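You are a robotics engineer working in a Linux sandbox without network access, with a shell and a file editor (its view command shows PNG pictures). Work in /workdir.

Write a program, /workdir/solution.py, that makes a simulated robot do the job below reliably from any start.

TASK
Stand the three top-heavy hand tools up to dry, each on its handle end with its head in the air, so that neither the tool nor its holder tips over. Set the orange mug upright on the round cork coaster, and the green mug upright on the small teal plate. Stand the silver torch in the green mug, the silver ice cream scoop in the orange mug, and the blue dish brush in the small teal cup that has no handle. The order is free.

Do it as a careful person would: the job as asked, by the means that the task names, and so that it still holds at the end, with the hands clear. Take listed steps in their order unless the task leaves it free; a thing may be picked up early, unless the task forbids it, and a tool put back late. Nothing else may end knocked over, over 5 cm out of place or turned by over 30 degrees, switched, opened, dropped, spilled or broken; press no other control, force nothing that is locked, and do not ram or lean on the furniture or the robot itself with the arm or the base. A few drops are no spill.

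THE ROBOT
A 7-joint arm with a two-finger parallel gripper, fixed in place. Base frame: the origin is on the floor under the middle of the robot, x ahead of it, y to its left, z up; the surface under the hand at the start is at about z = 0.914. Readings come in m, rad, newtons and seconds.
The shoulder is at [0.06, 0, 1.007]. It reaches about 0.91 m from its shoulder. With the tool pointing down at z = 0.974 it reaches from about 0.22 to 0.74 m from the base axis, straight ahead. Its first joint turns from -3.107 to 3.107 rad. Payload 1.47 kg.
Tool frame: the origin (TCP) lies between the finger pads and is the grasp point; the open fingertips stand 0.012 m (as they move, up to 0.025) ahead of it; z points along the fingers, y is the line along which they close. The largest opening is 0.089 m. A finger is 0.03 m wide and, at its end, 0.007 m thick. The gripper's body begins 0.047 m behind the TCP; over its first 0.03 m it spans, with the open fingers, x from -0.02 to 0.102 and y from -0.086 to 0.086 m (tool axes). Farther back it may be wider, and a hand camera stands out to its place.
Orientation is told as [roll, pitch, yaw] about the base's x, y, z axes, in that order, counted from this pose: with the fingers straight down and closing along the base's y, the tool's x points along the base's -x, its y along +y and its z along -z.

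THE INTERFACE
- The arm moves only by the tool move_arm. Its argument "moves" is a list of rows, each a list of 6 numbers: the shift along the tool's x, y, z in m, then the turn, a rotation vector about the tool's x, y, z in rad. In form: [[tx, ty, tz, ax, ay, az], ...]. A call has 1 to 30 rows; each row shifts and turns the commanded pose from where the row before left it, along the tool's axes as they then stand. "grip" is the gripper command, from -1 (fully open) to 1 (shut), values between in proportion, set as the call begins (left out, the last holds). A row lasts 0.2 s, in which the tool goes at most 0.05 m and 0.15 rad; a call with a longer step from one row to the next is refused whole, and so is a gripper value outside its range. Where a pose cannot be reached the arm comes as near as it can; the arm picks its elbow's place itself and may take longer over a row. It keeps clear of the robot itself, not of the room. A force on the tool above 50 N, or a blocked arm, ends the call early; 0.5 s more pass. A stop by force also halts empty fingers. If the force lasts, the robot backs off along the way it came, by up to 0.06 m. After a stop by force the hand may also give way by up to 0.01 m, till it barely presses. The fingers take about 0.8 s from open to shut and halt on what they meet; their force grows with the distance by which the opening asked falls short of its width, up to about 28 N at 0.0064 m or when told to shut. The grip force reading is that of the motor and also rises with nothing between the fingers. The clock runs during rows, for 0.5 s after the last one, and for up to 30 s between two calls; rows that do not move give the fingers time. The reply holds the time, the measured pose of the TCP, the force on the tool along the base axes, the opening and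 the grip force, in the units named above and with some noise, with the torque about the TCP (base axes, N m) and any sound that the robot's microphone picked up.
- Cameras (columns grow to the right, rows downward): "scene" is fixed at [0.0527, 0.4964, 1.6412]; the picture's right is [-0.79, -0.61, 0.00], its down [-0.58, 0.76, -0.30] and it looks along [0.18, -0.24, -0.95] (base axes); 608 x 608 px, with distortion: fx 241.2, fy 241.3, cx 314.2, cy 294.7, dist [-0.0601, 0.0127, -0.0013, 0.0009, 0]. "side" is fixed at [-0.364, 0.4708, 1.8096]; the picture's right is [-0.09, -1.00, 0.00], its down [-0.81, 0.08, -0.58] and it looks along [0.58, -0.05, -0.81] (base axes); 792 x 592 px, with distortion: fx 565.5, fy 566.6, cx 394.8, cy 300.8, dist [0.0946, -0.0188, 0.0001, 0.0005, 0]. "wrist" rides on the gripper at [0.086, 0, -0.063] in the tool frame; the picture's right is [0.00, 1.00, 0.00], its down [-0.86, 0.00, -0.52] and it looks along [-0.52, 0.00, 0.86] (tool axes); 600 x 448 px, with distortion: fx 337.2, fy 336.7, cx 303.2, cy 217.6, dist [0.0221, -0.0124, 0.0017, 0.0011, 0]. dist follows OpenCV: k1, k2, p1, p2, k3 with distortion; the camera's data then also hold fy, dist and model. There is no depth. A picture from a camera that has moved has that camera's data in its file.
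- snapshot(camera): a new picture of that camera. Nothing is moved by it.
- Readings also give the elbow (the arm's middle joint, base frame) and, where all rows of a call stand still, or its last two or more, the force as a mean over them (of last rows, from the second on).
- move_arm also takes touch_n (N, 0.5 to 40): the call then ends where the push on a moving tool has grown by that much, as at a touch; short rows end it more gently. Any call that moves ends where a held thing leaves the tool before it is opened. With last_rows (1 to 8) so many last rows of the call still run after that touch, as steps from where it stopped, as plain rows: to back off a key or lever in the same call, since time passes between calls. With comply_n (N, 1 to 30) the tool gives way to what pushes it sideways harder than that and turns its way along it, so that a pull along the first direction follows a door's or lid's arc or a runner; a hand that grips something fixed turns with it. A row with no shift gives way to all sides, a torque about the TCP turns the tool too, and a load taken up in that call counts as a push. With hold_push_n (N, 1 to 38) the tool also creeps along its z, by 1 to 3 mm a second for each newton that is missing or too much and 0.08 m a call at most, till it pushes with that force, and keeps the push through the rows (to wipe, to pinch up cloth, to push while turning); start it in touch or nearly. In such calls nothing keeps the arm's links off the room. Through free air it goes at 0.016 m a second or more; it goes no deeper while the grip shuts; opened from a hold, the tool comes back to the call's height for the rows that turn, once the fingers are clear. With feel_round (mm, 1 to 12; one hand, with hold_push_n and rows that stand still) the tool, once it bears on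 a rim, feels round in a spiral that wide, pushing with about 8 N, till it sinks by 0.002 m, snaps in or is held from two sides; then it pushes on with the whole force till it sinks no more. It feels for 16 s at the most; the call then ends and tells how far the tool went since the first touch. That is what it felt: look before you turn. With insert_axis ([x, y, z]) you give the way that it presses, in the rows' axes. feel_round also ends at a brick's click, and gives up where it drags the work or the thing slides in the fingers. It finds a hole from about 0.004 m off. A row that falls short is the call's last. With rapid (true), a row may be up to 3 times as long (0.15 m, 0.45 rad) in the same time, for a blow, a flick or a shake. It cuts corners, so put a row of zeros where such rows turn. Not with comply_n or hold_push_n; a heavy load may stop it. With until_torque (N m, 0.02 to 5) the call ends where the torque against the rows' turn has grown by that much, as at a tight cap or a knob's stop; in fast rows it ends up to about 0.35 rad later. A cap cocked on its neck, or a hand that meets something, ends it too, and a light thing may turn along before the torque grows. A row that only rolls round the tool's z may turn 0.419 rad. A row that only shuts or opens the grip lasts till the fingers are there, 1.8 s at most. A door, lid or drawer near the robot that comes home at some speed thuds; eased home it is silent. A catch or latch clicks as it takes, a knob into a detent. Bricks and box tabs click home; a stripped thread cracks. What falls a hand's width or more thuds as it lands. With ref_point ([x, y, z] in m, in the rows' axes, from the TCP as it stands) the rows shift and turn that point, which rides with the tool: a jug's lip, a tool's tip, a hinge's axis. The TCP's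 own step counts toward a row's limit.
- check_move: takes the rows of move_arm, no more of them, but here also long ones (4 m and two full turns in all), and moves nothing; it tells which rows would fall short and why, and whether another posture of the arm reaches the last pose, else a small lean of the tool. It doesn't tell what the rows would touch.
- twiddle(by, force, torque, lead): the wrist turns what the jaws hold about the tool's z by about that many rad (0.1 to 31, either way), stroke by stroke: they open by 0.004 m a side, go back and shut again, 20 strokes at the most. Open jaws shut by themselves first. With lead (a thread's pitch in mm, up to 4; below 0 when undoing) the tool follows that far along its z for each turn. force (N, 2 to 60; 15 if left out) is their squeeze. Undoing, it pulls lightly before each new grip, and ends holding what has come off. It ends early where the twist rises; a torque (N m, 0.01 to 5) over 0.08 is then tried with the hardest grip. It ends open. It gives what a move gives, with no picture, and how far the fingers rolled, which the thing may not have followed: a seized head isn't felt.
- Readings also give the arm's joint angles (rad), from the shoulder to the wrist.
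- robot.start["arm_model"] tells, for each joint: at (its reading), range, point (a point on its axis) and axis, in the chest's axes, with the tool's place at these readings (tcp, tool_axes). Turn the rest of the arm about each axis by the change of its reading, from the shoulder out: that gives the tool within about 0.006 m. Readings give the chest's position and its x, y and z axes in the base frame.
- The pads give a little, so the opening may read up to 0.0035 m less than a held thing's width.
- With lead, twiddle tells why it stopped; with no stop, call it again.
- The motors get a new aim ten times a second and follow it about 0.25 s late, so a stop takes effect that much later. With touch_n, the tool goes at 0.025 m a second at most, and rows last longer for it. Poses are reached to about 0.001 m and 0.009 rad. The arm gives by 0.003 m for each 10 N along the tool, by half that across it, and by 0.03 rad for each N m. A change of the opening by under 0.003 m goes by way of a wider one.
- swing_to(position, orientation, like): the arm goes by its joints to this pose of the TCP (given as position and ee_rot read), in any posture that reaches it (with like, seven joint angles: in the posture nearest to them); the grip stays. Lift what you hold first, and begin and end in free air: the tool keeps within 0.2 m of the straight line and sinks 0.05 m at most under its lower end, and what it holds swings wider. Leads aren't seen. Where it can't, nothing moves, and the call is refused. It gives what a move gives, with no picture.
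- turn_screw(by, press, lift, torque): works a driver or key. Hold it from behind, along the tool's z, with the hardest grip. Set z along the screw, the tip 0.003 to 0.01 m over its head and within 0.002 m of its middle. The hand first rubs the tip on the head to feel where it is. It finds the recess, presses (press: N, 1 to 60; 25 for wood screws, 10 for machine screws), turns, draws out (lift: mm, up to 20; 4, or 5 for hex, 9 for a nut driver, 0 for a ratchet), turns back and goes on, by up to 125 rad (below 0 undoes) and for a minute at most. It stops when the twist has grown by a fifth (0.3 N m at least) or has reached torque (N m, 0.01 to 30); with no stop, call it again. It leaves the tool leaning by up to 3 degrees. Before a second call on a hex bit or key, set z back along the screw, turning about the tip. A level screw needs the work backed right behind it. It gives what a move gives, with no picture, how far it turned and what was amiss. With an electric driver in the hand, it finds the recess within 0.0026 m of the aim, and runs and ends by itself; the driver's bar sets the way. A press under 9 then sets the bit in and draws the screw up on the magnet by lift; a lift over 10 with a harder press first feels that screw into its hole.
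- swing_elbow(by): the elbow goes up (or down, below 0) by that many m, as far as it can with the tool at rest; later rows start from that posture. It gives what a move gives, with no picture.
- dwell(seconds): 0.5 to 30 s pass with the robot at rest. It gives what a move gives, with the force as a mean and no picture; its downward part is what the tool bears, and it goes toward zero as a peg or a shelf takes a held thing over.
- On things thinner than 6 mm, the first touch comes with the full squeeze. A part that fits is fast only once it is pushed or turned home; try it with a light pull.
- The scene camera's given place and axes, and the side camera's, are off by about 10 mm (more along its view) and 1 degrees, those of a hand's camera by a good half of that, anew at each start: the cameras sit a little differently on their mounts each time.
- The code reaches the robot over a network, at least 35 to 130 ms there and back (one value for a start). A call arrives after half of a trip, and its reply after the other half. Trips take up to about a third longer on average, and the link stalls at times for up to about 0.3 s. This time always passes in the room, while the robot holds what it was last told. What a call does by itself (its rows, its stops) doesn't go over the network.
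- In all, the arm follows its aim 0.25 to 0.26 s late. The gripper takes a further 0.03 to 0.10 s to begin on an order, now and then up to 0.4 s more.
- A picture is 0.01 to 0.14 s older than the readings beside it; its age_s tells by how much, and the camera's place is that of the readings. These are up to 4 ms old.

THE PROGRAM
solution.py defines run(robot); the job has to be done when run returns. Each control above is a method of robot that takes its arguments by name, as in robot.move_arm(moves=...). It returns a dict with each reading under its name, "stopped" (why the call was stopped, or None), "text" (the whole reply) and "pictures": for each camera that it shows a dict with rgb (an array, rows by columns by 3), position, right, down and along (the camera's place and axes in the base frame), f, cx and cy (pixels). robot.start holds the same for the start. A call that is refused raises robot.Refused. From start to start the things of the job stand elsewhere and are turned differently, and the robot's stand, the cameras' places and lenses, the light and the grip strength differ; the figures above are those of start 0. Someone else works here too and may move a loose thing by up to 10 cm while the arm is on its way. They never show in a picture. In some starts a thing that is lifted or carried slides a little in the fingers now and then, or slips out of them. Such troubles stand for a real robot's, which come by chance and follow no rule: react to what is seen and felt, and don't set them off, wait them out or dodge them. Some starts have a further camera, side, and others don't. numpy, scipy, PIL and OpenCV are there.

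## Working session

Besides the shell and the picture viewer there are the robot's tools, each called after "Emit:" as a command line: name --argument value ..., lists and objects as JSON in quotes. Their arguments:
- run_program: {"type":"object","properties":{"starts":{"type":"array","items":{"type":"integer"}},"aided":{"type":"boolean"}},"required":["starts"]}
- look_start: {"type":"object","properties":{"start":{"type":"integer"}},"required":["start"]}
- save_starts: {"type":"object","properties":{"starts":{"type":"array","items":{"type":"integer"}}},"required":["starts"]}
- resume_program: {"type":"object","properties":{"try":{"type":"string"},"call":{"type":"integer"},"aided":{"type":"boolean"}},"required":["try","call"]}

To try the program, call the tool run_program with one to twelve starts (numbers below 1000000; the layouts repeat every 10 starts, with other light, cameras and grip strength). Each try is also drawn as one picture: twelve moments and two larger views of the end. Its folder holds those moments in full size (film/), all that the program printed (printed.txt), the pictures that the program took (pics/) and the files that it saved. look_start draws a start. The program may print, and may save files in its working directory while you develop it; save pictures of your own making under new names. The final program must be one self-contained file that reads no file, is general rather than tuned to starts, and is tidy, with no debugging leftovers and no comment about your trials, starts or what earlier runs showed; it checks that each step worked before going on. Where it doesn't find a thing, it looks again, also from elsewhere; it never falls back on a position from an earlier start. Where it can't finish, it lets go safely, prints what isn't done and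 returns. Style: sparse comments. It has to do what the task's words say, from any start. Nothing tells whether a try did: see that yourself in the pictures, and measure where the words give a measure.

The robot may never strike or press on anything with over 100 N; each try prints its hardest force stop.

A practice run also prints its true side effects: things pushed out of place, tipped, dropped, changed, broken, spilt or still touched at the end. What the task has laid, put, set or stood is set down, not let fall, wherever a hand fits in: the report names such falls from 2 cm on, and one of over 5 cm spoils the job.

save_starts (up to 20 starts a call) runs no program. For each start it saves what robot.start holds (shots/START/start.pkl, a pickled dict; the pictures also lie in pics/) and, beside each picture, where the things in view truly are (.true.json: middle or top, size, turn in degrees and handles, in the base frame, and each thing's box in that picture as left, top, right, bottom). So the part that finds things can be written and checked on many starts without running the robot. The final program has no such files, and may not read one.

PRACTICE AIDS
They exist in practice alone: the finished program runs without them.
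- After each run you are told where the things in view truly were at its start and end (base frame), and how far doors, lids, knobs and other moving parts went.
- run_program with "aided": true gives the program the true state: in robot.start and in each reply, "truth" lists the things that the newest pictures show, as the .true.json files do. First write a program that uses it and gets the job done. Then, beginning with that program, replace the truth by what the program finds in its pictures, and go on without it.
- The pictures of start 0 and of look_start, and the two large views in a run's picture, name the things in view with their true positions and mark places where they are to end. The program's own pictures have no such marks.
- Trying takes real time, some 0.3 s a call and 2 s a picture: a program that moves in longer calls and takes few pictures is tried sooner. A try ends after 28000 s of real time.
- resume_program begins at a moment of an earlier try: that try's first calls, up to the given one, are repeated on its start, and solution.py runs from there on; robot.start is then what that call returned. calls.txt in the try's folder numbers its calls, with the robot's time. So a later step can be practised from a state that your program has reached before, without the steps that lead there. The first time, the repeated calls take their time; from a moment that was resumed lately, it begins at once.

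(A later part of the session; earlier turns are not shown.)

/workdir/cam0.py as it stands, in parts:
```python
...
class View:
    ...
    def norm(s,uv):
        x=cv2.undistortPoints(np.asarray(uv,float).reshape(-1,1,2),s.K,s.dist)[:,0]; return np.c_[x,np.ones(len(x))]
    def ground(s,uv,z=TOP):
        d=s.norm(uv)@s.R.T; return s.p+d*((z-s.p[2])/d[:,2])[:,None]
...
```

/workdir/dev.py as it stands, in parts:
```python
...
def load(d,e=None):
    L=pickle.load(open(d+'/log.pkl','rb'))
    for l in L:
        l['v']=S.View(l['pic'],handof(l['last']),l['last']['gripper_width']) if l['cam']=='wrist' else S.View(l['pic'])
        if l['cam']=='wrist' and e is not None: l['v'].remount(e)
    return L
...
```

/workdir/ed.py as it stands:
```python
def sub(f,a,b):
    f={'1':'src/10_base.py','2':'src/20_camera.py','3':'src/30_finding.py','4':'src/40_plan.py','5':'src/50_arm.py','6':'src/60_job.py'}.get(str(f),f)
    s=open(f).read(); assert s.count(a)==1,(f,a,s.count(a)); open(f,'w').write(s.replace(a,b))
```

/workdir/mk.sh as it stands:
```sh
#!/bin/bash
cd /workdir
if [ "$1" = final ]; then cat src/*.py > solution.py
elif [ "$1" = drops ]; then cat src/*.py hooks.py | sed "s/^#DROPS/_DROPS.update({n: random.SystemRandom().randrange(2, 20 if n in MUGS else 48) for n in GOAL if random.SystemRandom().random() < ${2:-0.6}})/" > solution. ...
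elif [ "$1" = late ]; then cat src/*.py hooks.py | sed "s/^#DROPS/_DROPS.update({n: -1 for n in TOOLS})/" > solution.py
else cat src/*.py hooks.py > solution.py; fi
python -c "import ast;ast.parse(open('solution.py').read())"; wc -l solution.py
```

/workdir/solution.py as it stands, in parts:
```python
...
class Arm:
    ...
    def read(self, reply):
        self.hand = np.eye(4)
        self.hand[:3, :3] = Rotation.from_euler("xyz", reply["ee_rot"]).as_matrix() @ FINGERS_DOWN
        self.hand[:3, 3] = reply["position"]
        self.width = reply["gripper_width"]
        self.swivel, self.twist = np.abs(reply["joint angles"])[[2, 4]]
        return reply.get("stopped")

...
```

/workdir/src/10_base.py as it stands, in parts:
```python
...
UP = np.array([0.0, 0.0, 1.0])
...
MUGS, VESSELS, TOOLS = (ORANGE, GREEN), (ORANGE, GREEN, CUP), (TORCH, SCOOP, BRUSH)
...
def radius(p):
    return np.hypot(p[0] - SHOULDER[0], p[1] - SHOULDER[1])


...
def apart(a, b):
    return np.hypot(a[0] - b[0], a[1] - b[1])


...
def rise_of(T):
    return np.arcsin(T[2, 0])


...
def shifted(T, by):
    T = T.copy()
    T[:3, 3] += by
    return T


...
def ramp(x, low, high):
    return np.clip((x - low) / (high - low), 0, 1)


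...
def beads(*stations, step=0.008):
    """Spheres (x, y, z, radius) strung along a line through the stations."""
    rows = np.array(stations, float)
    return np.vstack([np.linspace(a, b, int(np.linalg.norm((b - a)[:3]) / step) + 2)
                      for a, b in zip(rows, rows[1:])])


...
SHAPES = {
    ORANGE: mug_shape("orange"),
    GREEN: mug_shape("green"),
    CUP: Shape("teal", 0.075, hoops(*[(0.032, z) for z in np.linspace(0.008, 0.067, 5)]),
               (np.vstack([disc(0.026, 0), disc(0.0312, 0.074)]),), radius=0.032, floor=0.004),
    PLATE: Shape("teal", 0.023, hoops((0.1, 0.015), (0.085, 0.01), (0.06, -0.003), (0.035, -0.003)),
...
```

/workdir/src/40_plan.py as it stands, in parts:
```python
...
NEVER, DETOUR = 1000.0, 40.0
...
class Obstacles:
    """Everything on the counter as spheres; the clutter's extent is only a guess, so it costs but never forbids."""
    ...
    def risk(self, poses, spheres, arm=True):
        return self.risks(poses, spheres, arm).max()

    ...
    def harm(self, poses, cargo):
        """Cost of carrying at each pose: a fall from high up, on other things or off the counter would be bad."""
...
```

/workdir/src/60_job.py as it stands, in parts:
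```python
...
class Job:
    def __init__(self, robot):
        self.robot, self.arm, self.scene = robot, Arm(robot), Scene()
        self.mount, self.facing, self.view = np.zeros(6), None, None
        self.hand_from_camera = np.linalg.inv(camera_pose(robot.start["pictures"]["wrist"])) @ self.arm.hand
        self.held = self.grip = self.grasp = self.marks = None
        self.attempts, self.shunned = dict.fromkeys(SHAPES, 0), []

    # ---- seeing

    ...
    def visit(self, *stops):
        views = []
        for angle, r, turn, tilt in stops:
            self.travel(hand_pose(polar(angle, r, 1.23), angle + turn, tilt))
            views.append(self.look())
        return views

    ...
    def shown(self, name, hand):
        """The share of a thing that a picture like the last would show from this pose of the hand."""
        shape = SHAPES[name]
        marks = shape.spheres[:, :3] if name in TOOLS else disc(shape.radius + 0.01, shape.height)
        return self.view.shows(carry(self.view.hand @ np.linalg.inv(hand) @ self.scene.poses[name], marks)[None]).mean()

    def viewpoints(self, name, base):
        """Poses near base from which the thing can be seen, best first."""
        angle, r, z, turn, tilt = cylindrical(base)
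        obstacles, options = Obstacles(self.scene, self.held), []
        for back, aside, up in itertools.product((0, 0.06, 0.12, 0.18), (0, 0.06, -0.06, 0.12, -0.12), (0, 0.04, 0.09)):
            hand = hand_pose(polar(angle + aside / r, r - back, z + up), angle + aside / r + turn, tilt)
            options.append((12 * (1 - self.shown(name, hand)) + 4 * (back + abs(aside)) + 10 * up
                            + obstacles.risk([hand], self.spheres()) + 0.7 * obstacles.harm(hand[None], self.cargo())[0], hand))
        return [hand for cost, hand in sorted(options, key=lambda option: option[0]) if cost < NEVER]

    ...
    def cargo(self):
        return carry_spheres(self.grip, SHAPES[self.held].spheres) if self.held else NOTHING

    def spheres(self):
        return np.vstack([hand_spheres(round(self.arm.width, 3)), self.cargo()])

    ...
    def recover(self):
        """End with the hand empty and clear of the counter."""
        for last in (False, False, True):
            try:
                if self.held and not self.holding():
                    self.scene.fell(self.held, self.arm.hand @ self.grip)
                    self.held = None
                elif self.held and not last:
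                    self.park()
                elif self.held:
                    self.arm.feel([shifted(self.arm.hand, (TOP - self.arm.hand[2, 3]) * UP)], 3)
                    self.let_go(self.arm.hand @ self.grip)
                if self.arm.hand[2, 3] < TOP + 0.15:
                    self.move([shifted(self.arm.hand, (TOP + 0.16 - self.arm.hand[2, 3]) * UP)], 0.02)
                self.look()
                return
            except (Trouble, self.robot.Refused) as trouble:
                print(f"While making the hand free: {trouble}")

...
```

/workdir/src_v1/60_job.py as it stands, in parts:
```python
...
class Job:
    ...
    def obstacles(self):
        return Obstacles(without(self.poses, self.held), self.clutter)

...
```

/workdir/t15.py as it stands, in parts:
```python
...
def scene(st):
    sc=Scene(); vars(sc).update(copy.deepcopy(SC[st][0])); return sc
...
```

View /workdir/runs/018_start87/film.png

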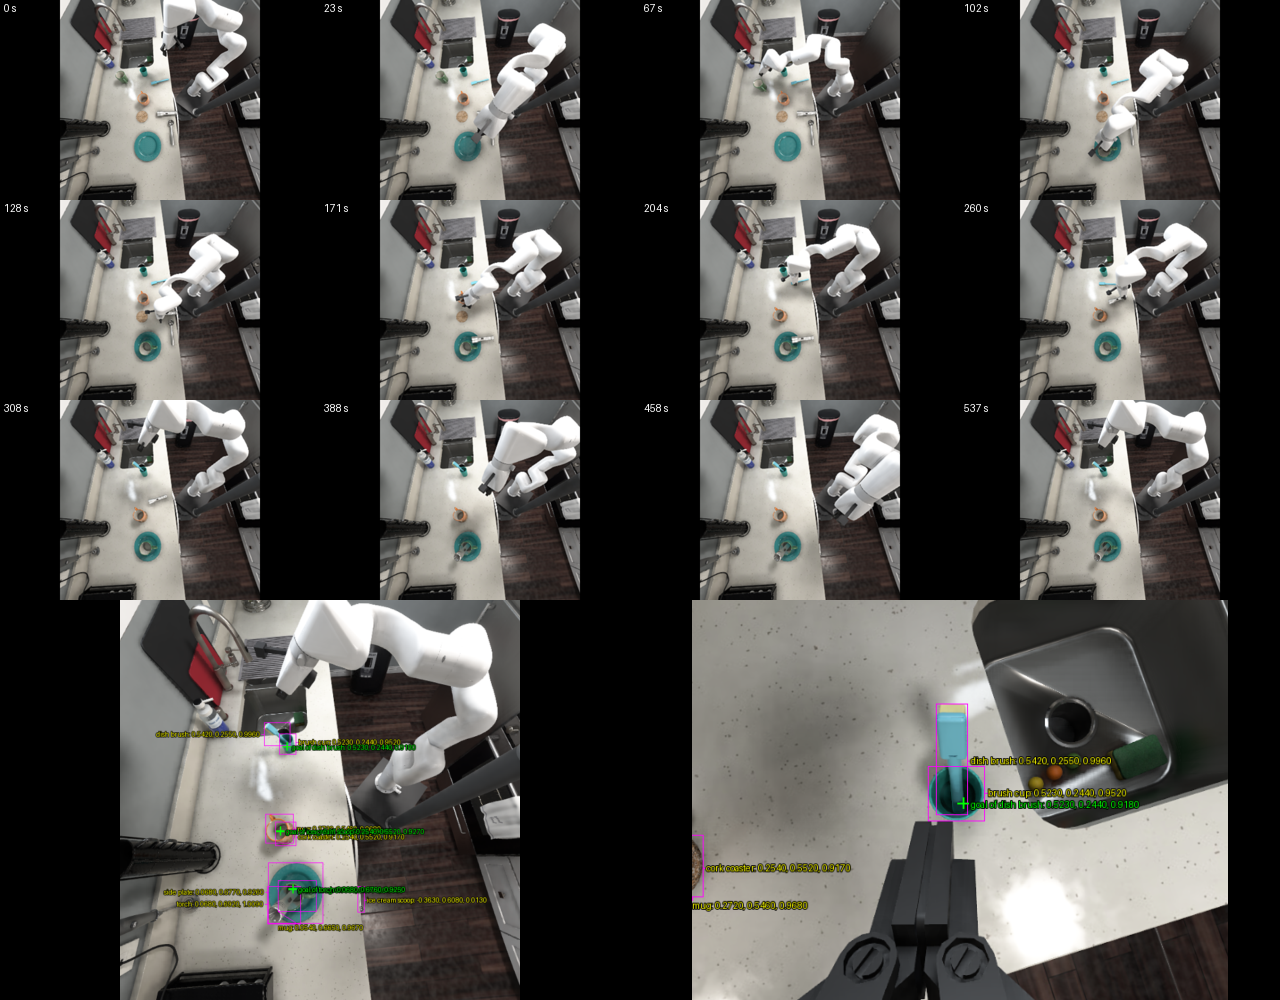

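```bash
cd /workdir; grep -n "TROUBLE\|DROP" runs/018_start81/log.txt | cut -c1-150; awk '/needs another hold/{c++} c>=1' runs/018_start81/log.txt | grep -v route | sed -n 1,130p | cut -c1-200 | sed 's/ el .* J \[[^]]*\]//' | grep -A70 -m1 "spot torch"
```

```text
89:TROUBLE the orange mug does not go down to its place transfer>deliver
144:TROUBLE the dish brush slipped out transfer>deliver>seek>travel>check_hold
173:DROP torch 1 [0.1753, 0.5573, 1.1803] 1.39
175:TROUBLE the torch slipped out transfer>deliver>travel>check_hold
204:TROUBLE the dish brush slipped out transfer>deliver>seek>travel>check_hold
226:TROUBLE the dish brush slipped out transfer>deliver>seek>travel>check_hold
252:DROP dish brush 1 [0.507, 0.3213, 1.1464] 1.33
254:TROUBLE the dish brush slipped out transfer>deliver>travel>check_hold
271:TROUBLE the dish brush needs another hold transfer>deliver>landing
333:TROUBLE the fingers met something on their way to the torch transfer>pick
390:TROUBLE the torch does not go down to its place transfer>deliver
460:DROP ice cream scoop 1 [0.3414, 0.4615, 1.1629] 1.34
462:TROUBLE the ice cream scoop slipped out transfer>deliver>travel>check_hold
486:TROUBLE the ice cream scoop needs another hold transfer>deliver>landing
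   spot torch 0.70 [0.175 0.547 1.004] [72. nan  0.]
221 462.7 cpu1.5 move_ transfer>pick>approach>hover 1 {'grip': -0.19} [0.1587, 0.4637, 1.2478] w 0.0527 F [-0.5, -0.3, 0.0]
222 467.4 cpu0.1 move_ transfer>pick>approach>hover>travel 20 {} [0.1757, 0.5468, 1.1135] w 0.0527 F [0.0, -0.5, -0.4]
223 pic 77 transfer>pick>approach
   spot ice cream scoop 0.76 [0.096 0.538 0.929] [-47.   2.  -0.]
   spot torch 0.91 [0.175 0.546 1.004] [64. nan  0.]
224 pic 78 transfer>pick>approach
   spot torch 0.93 [0.175 0.546 1.004] [59. nan  0.]
225 pic 79 transfer>pick>approach
   spot torch 0.90 [0.175 0.546 1.004] [54. nan  0.]
226 474.5 cpu0.5 move_ transfer>pick 5 {'touch_n': 4} [0.1754, 0.5455, 1.0337] w 0.0527 F [0.2, -0.6, 0.2] STOP stopped in row 4: the force on the tool
TROUBLE the fingers met something on their way to the torch transfer>pick
227 475.9 cpu0.0 move_ recover 4 {} [0.1752, 0.5458, 1.0734] w 0.0527 F [-0.7, -0.2, -0.3]
228 pic 80 recover
229 482.4 cpu2.0 move_ transfer>find>seek>travel 19 {} [0.1572, 0.463, 1.2477] w 0.0527 F [-0.4, -0.9, 0.0]
230 pic 81 transfer>find>seek
   spot torch 0.70 [0.175 0.547 1.004] [72. 90. 18.]
231 485.6 cpu2.1 move_ transfer>pick>approach>hover 1 {'grip': -0.57} [0.1572, 0.4631, 1.2477] w 0.0701 F [-0.4, 0.3, 0.2]
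232 488.3 cpu0.0 move_ transfer>pick>approach>hover>travel 10 {} [0.1749, 0.5469, 1.1259] w 0.0701 F [-0.4, -0.4, 0.0]
233 pic 82 transfer>pick>approach
   spot torch 0.70 [0.175 0.545 1.004] [72. 90.  0.]
234 493.5 cpu1.6 move_ transfer>pick 4 {'touch_n': 4} [0.1749, 0.5453, 1.0576] w 0.0701 F [-0.7, 0.4, 0.2]
235 495.2 cpu0.0 move_ transfer>pick 1 {'grip': 1.0} [0.175, 0.5449, 1.0579] w 0.0432 F [0.7, -0.6, 0.7]
236 pic 83 transfer>pick
   in_hand 0.57 still 0.57 foot moved 5.0 mm 1.6 deg
237 497.9 cpu0.7 move_ transfer>pick 4 {} [0.1759, 0.5448, 1.093] w 0.0431 F [-0.6, 0.6, -2.5]
238 pic 84 transfer>pick
   in_hand 0.33 still 0.33 foot moved 0.4 mm 0.8 deg
239 501.0 cpu0.7 move_ transfer>deliver>seek>travel 9 {} [0.1738, 0.5656, 1.1791] w 0.0431 F [-0.1, -0.2, -1.9]
240 pic 85 transfer>deliver>seek
   in_hand 0.32 still 0.32 foot moved 0.9 mm 0.5 deg
   spot green mug 0.90 [0.088 0.715 0.919] [114.   0.   0.]
241 503.2 cpu1.2 swing transfer>deliver>travel 0 {} [0.1737, 0.5656, 1.1792] w 0.0431 F [0.0, 0.2, -2.2] !! out of reach, approached as far as the ar
242 506.2 cpu0.0 move_ transfer>deliver>travel 12 {} [0.0894, 0.7571, 1.1764] w 0.0431 F [0.7, 0.1, -2.1]
243 pic 86 transfer>deliver
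   in_hand 0.46 still 0.25 foot moved 19.0 mm 7.8 deg
244 507.9 cpu0.4 move_ transfer>deliver>set_down 3 {} [0.0894, 0.7601, 1.1846] w 0.0431 F [0.1, 0.0, -1.4]
245 509.3 cpu0.0 move_ transfer>deliver>set_down 5 {'touch_n': 2.5} [0.0896, 0.7582, 1.1746] w 0.0431 F [-0.2, 0.2, 0.4] STOP stopped in row 1: the fo
246 510.3 cpu0.0 move_ transfer>deliver>set_down 2 {} [0.0884, 0.7604, 1.1831] w 0.0431 F [-0.2, -0.5, -2.0]
247 511.3 cpu0.1 swing transfer>deliver>seek>travel 0 {} [0.0889, 0.7604, 1.183] w 0.0431 F [1.3, -0.8, -1.4] !! out of reach, approached as far as th
248 514.5 cpu0.0 move_ transfer>deliver>seek>travel 13 {} [0.1726, 0.5695, 1.1837] w 0.0431 F [0.2, 0.0, -1.4]
249 pic 87 transfer>deliver>seek
   in_hand 0.53 still 0.40 foot moved 23.0 mm 1.4 deg
   spot green mug 0.87 [0.088 0.714 0.919] [114.   0.   0.]
250 516.7 cpu1.2 swing transfer>deliver>travel 0 {} [0.1726, 0.5696, 1.1837] w 0.0431 F [0.1, -0.2, -2.5] !! out of reach, approached as far as the a
251 520.2 cpu0.1 move_ transfer>deliver>travel 14 {} [0.0931, 0.7673, 1.2043] w 0.0431 F [0.0, 0.1, -2.6]
252 pic 88 transfer>deliver
   in_hand 0.59 still 0.59 foot moved 1.9 mm 0.6 deg
253 521.6 cpu0.3 move_ transfer>deliver>set_down 2 {} [0.0944, 0.7684, 1.2046] w 0.0431 F [0.5, 0.7, -1.9]
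254 523.9 cpu0.0 move_ transfer>deliver>set_down 5 {'touch_n': 2.5} [0.0932, 0.7627, 1.1722] w 0.0431 F [-0.2, 0.3, -1.3] STOP stopped in row 2: the f
255 525.1 cpu0.0 move_ transfer>deliver>set_down 3 {} [0.0946, 0.7678, 1.2032] w 0.0431 F [0.1, -0.2, -1.5]
256 526.5 cpu0.1 swing transfer>deliver>seek>travel 0 {} [0.0951, 0.7676, 1.2037] w 0.0431 F [0.4, -0.7, -1.7] !! out of reach, approached as far as t
257 529.6 cpu0.1 move_ transfer>deliver>seek>travel 12 {} [0.1765, 0.5786, 1.2052] w 0.0431 F [-0.1, 0.3, -2.4]
258 pic 89 transfer>deliver>seek
   in_hand 0.59 still 0.59 foot moved 1.1 mm 0.5 deg
   spot green mug 0.87 [0.088 0.714 0.919] [114.   0.   0.]
259 533.9 cpu1.2 move_ transfer>deliver>travel 12 {} [0.0949, 0.7658, 1.2056] w 0.0431 F [-0.1, -0.6, -1.6]
260 pic 90 transfer>deliver
   in_hand 0.61 still 0.61 foot moved 2.3 mm 1.2 deg
261 535.4 cpu0.4 move_ transfer>deliver>set_down 2 {} [0.0935, 0.7688, 1.2068] w 0.0431 F [-0.4, 0.2, -1.6]
262 537.8 cpu0.0 move_ transfer>deliver>set_down 5 {'touch_n': 2.5} [0.0932, 0.7627, 1.17] w 0.0431 F [0.3, 0.2, -2.1] STOP stopped in row 2: the force
263 539.0 cpu0.0 move_ transfer>deliver>set_down 3 {} [0.0928, 0.7684, 1.2071] w 0.0431 F [0.3, 0.3, -1.2]
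TROUBLE the torch does not go down to its place transfer>deliver
264 546.0 cpu0.3 move_ recover>park>travel 30 {} [0.1149, 0.4818, 1.0081] w 0.0427 F [-0.6, -0.6, -1.1]
265 551.1 cpu0.0 move_ recover>park>travel 22 {} [0.3493, 0.4009, 0.9651] w 0.0421 F [-0.4, -0.5, -2.4]
266 552.2 cpu0.0 move_ recover>park>set_down 2 {} [0.3506, 0.4017, 0.9654] w 0.0421 F [0.0, -0.3, -2.0]
267 554.1 cpu0.0 move_ recover>park>set_down 3 {'touch_n': 2.5} [0.3508, 0.4013, 0.9422] w 0.0421 F [0.6, 0.3, 0.4] STOP stopped in row 1: the force on
NOTE touch torch 13
268 555.3 cpu0.0 move_ recover>park>set_down>let_go 1 {'grip': -0.57} [0.3508, 0.4013, 0.9422] w 0.0698 F [0.2, -0.1, -0.3]
269 556.9 cpu0.0 move_ recover>park>set_down>let_go 5 {} [0.3504, 0.4019, 1.0136] w 0.0698 F [-0.3, 0.7, 0.0]
270 pic 91 recover>park>set_down>let_go
```

```bash
cd /workdir; cat t20.py; python t20.py runs/018_start81 t 77 81 82 83 84 86 2>&1 | tail; python - <<'E'
import pickle
L=pickle.load(open('/workdir/runs/018_start81/log.pkl','rb'))
for i in (76,77,80,81,82,83,84,85,86):
    for t in L[i]['truth']:
        if 'torch' in t['name']: print(i,{k:v for k,v in t.items() if k not in('box',)})
E
```

```text
from ana import *
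def draw(v,n,T,img,col):
    p,_,k=outline(v,SHAPES[n],T)
    for u in v.project(p): cv2.circle(img,tuple(np.int32(u)),1,col,-1)
d=sys.argv[1]; n={'s':SCOOP,'t':TORCH,'b':BRUSH,'o':ORANGE,'g':GREEN,'c':CUP}[sys.argv[2]]
L=loadrun('runs/'+d); out=[]
for i in map(int,sys.argv[3:]):
    l=L[i]; v=l['v']; img=v.rgb.copy(); t=raw(l,l['poses']).get(n)
    T=v.hand@l['grip'] if l['held']==n else L[min(i+1,len(L)-1)]['poses'][n]
    draw(v,n,T,img,(255,0,0)); print(i,l['tag'][-20:],t and (t['centre'],t['yaw'],t['tilt'],t['foot_top_z']),carry(T,np.array(CEN[n])),np.degrees([yaw_of(T),rise_of(T),roll_of(T)]).round())
    out.append(img)
mont(out,'v/a.png',3,600)
Traceback (most recent call last):
  File "/workdir/t20.py", line 6, in <module>
    L=loadrun('runs/'+d); out=[]
  File "/workdir/ana.py", line 6, in loadrun
    L=pickle.load(open(d+'/log.pkl','rb'))
                  ~~~~^^^^^^^^^^^^^^^^^^^
FileNotFoundError: [Errno 2] No such file or directory: 'runs/runs/018_start81/log.pkl'
76 {'name': 'torch', 'centre': [0.175, 0.542, 0.997], 'size': [0.167, 0.044, 0.044], 'yaw': 72.0, 'tilt': 87, 'foot_top_z': [0.912, 1.082], 'handles': [[0.176, 0.545, 0.973]]}
77 {'name': 'torch', 'centre': [0.175, 0.542, 0.997], 'size': [0.167, 0.044, 0.044], 'yaw': 72.0, 'tilt': 87, 'foot_top_z': [0.912, 1.082], 'handles': [[0.176, 0.545, 0.973]]}
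80 {'name': 'torch', 'centre': [0.175, 0.542, 0.997], 'size': [0.167, 0.044, 0.044], 'yaw': 72.0, 'tilt': 87, 'foot_top_z': [0.912, 1.082], 'handles': [[0.176, 0.545, 0.973]]}
81 {'name': 'torch', 'centre': [0.175, 0.542, 0.997], 'size': [0.167, 0.044, 0.044], 'yaw': 72.0, 'tilt': 87, 'foot_top_z': [0.912, 1.082], 'handles': [[0.176, 0.545, 0.973]]}
82 {'name': 'torch', 'centre': [0.175, 0.542, 0.997], 'size': [0.167, 0.044, 0.044], 'yaw': 72.0, 'tilt': 87, 'foot_top_z': [0.912, 1.082], 'handles': [[0.176, 0.545, 0.973]]}
83 {'name': 'torch', 'centre': [0.174, 0.542, 0.997], 'size': [0.167, 0.044, 0.044], 'yaw': 72.0, 'tilt': 87, 'foot_top_z': [0.912, 1.082], 'handles': [[0.175, 0.546, 0.973]]}
84 {'name': 'torch', 'centre': [0.174, 0.542, 0.998], 'size': [0.167, 0.044, 0.044], 'yaw': 65.0, 'tilt': 87, 'foot_top_z': [0.913, 1.083], 'handles': [[0.175, 0.545, 0.974]]}
85 {'name': 'torch', 'centre': [0.167, 0.538, 1.088], 'size': [0.167, 0.044, 0.044], 'yaw': 75.0, 'tilt': 72, 'foot_top_z': [1.001, 1.175], 'handles': [[0.166, 0.536, 1.064]]}
86 {'name': 'torch', 'centre': [0.087, 0.722, 1.088], 'size': [0.167, 0.044, 0.044], 'yaw': 87.0, 'tilt': 67, 'foot_top_z': [1.001, 1.174], 'handles': [[0.087, 0.717, 1.065]]}
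```

View /workdir/v/a.png

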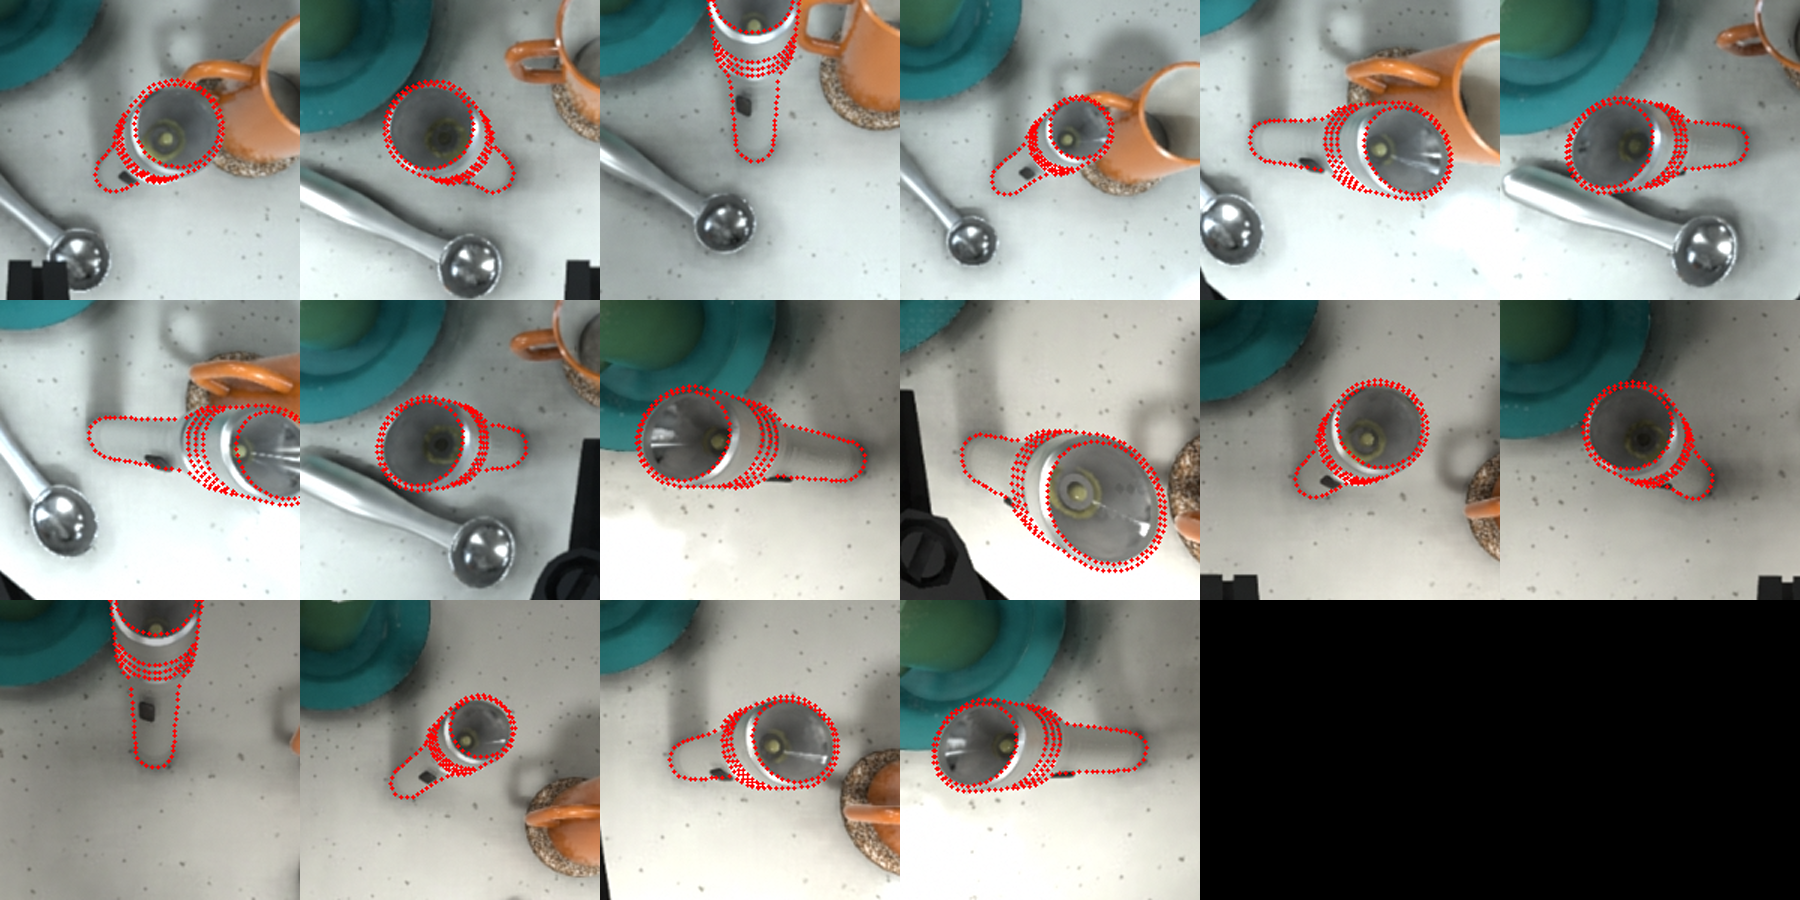

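```bash
cd /workdir; cp -r src src_v3; ./mk.sh final; awk 'length>120{print FILENAME":"FNR": "$0}' src/*.py; python - <<'E'
import ast,re,collections
s=open('/workdir/solution.py').read(); t=ast.parse(s)
names=[]
for n in ast.walk(t):
    if isinstance(n,(ast.FunctionDef,ast.ClassDef)): names.append(n.name)
    if isinstance(n,ast.Name) and isinstance(n.ctx,ast.Store): names.append(n.id)
    if isinstance(n,ast.alias): names.append(n.asname or n.name)
    if isinstance(n,ast.Attribute) and isinstance(n.ctx,ast.Store): names.append(n.attr)
    if isinstance(n,ast.arg): names.append(n.arg)
for n in sorted(set(names)):
    if len(re.findall(r'\b'+n+r'\b',s))<2: print('unused',n)
# unused locals/args
for f in ast.walk(t):
    if isinstance(f,ast.FunctionDef):
        st={n.id for n in ast.walk(f) if isinstance(n,ast.Name) and isinstance(n.ctx,ast.Store)}|{a.arg for a in f.args.args}
        ld={n.id for n in ast.walk(f) if isinstance(n,ast.Name) and isinstance(n.ctx,ast.Load)}
        if st-ld-{'_','self'}: print(f.name,st-ld-{'_','self'})
print(sum('"""' in l for l in s.splitlines()), sum('#' in l for l in s.splitlines()))
E
cat ed.py
```

```text
1657 solution.py
src/10_base.py:189:                  np.vstack([beads((0.012, 0, 0, 0.0125), (0.065, 0, 0, 0.0125), (0.1, 0, 0, 0.009), (0.14, 0, 0, 0.009)),
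src/40_plan.py:246:     costs = 20 * ramp(free, 0.15, 0.02) ** 2 + 10 * (np.linalg.norm((spots - near)[:, :2], axis=1) + ramp(radius(spots.T), 0.55, 0.9))
src/40_plan.py:327:     steps = np.maximum(np.linalg.norm(np.diff(way[:, :3, 3], axis=0), axis=1), np.diff(ground, prepend=0, append=ground[-1]))
src/40_plan.py:350:                 pinned = Obstacles(then, name).risk([shifted(scene.poses[name], 0.03 * UP)], SHAPES[name].spheres, False)
src/60_job.py:45:         near = [a for a in self.facing + skew + np.array([-0.85, -0.3, 0.3, 0.85]) if all(abs(a - b) > 0.2 for b in done)]
src/60_job.py:79:                             + obstacles.risk([hand], self.spheres()) + 0.7 * obstacles.harm(hand[None], self.cargo())[0], hand))
unused run
91 23
def sub(f,a,b):
    f={'1':'src/10_base.py','2':'src/20_camera.py','3':'src/30_finding.py','4':'src/40_plan.py','5':'src/50_arm.py','6':'src/60_job.py'}.get(str(f),f)
    s=open(f).read(); assert s.count(a)==1,(f,a,s.count(a)); open(f,'w').write(s.replace(a,b))
```

```bash
cd /workdir; python - <<'E'
from ed import sub
sub(1,"return np.arcsin(T[2, 0])","return np.arctan2(T[2, 0], np.hypot(T[0, 0], T[1, 0]))")
sub(1,"""np.vstack([beads((0.012, 0, 0, 0.0125), (0.065, 0, 0, 0.0125), (0.1, 0, 0, 0.009), (0.14, 0, 0, 0.009)),
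""","""np.vstack([beads((0.012, 0, 0, 0.0125), (0.065, 0, 0, 0.0125),
                                  (0.1, 0, 0, 0.009), (0.14, 0, 0, 0.009)),
""")
sub(4,"""    costs = 20 * ramp(free, 0.15, 0.02) ** 2 + 10 * (np.linalg.norm((spots - near)[:, :2], axis=1) + ramp(radius(spots.T), 0.55, 0.9))
""","""    costs = 20 * ramp(free, 0.15, 0.02) ** 2 + 10 * apart(spots.T, near) + 10 * ramp(radius(spots.T), 0.55, 0.9)
""")
sub(4,"""    steps = np.maximum(np.linalg.norm(np.diff(way[:, :3, 3], axis=0), axis=1), np.diff(ground, prepend=0, append=ground[-1]))
""","""    steps = np.maximum(np.linalg.norm(np.diff(way[:, :3, 3], axis=0), axis=1), np.r_[0, np.diff(ground), 0])
""")
sub(4,"""                pinned = Obstacles(then, name).risk([shifted(scene.poses[name], 0.03 * UP)], SHAPES[name].spheres, False)
                cost = grasp.cost + 20 * (pinned >= NEVER) + (name in TOOLS and any(n in MUGS for n in left))
""","""                lifted = shifted(scene.poses[name], 0.03 * UP)
                pinned = Obstacles(then, name).risk([lifted], SHAPES[name].spheres, False) >= NEVER
                cost = grasp.cost + 20 * pinned + (name in TOOLS and any(n in MUGS for n in left))
""")
sub(6,"""        near = [a for a in self.facing + skew + np.array([-0.85, -0.3, 0.3, 0.85]) if all(abs(a - b) > 0.2 for b in done)]
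        return self.visit(*[(a, 0.36, 0.3 * (-1) ** i, 0.45) for i, a in enumerate(near)],
                          *[(self.facing + skew + a, 0.53, 0, 0.8) for a in (0.8, 0.25, -0.35)])
""","""        ahead = self.facing + skew
        near = [a for a in ahead + np.array([-0.85, -0.3, 0.3, 0.85]) if all(abs(a - b) > 0.2 for b in done)]
        return self.visit(*[(a, 0.36, 0.3 * (-1) ** i, 0.45) for i, a in enumerate(near)],
                          *[(ahead + a, 0.53, 0, 0.8) for a in (0.8, 0.25, -0.35)])
""")
sub(6,"""            options.append((12 * (1 - self.shown(name, hand)) + 4 * (back + abs(aside)) + 10 * up
                            + obstacles.risk([hand], self.spheres()) + 0.7 * obstacles.harm(hand[None], self.cargo())[0], hand))
""","""            danger = obstacles.risk([hand], self.spheres()) + 0.7 * obstacles.harm(hand[None], self.cargo())[0]
            options.append((12 * (1 - self.shown(name, hand)) + 4 * (back + abs(aside)) + 10 * up + danger, hand))
""")
sub(6,"""        self.attempts, self.shunned = dict.fromkeys(SHAPES, 0), []
""","""        self.attempts, self.shunned = dict.fromkeys(SHAPES, 0), []
        self.mishaps = (Trouble, robot.Refused, LookupError, ValueError, cv2.error)
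""")
sub(6,"""            except (Trouble, self.robot.Refused) as trouble:
                print(f"While""","""            except self.mishaps as trouble:
                print(f"While""")
sub(6,"""        except (Trouble, self.robot.Refused) as trouble:
            print(f"Trouble""","""        except self.mishaps as trouble:
            print(f"Trouble""")
E
awk 'length>120{print FILENAME":"FNR": "$0}' src/*.py; ./mk.sh; python t15.py 2>&1 | tail -12
```

```text
1764 solution.py
9 order 4.9s 
    green 0.0+0.0 d-0.0 t0.70 o36 T-0.0 route 12.7 st 0.0 n32 t 0.0 0.4 h 3 3 3 3 3 3 3 3 3 3 3 3 5 5 5 4
    orang 0.0+0.0 d0.1 t0.70 o36 T0.1 route 3.8 st 0.0 n9 t 0.0 0.1 h 3 3 3 3 4
    dish  0.0+0.0 d-2.7 t0.07 o51 T0.0 route 9.7 st 2.1 n28 t 0.0 0.1 h 4 4 4 4 4 3 2 2 2 2 2 2 6 9
    torch 0.0+2.2 d-2.0 t0.07 o66 T-0.0 route 18.1 st 0.0 n31 t 0.1 0.2 h 3 5 5 3 3 3 3 2 2 2 2 2 3 8 13 12
    ice c 0.0+0.8 d-2.2 t0.07 o40 T0.0 route 14.8 st 0.0 n24 t 0.1 0.1 h 4 4 4 3 2 2 2 2 2 7 13 13
10 order 7.9s 
    green 0.0+0.0 d0.0 t0.70 o36 T0.0 route 11.8 st 0.0 n27 t 0.0 0.4 h 4 4 4 4 4 4 4 4 4 4 5 5 4 4
    orang 0.4+0.0 d-0.1 t0.70 o36 T-0.1 route 5.9 st 0.0 n18 t 0.0 0.2 h 3 3 3 3 3 3 3 3 4
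    dish  0.0+2.2 d-2.7 t0.07 o51 T-0.0 route 13.6 st 11.3 n29 t 0.2 0.1 h 4 4 4 4 4 3 2 2 2 2 2 2 5 9 9
    torch 0.0+2.2 d-2.0 t0.07 o66 T0.0 route 16.4 st 0.0 n28 t 0.1 0.2 h 3 3 3 3 5 4 2 2 4 4 2 7 13 12
    ice c 0.0+0.8 d2.3 t0.07 o40 T0.0 route 11.4 st 0.0 n33 t 0.0 0.2 h 4 4 4 4 4 3 2 2 2 2 2 2 4 6 10 13 13
```

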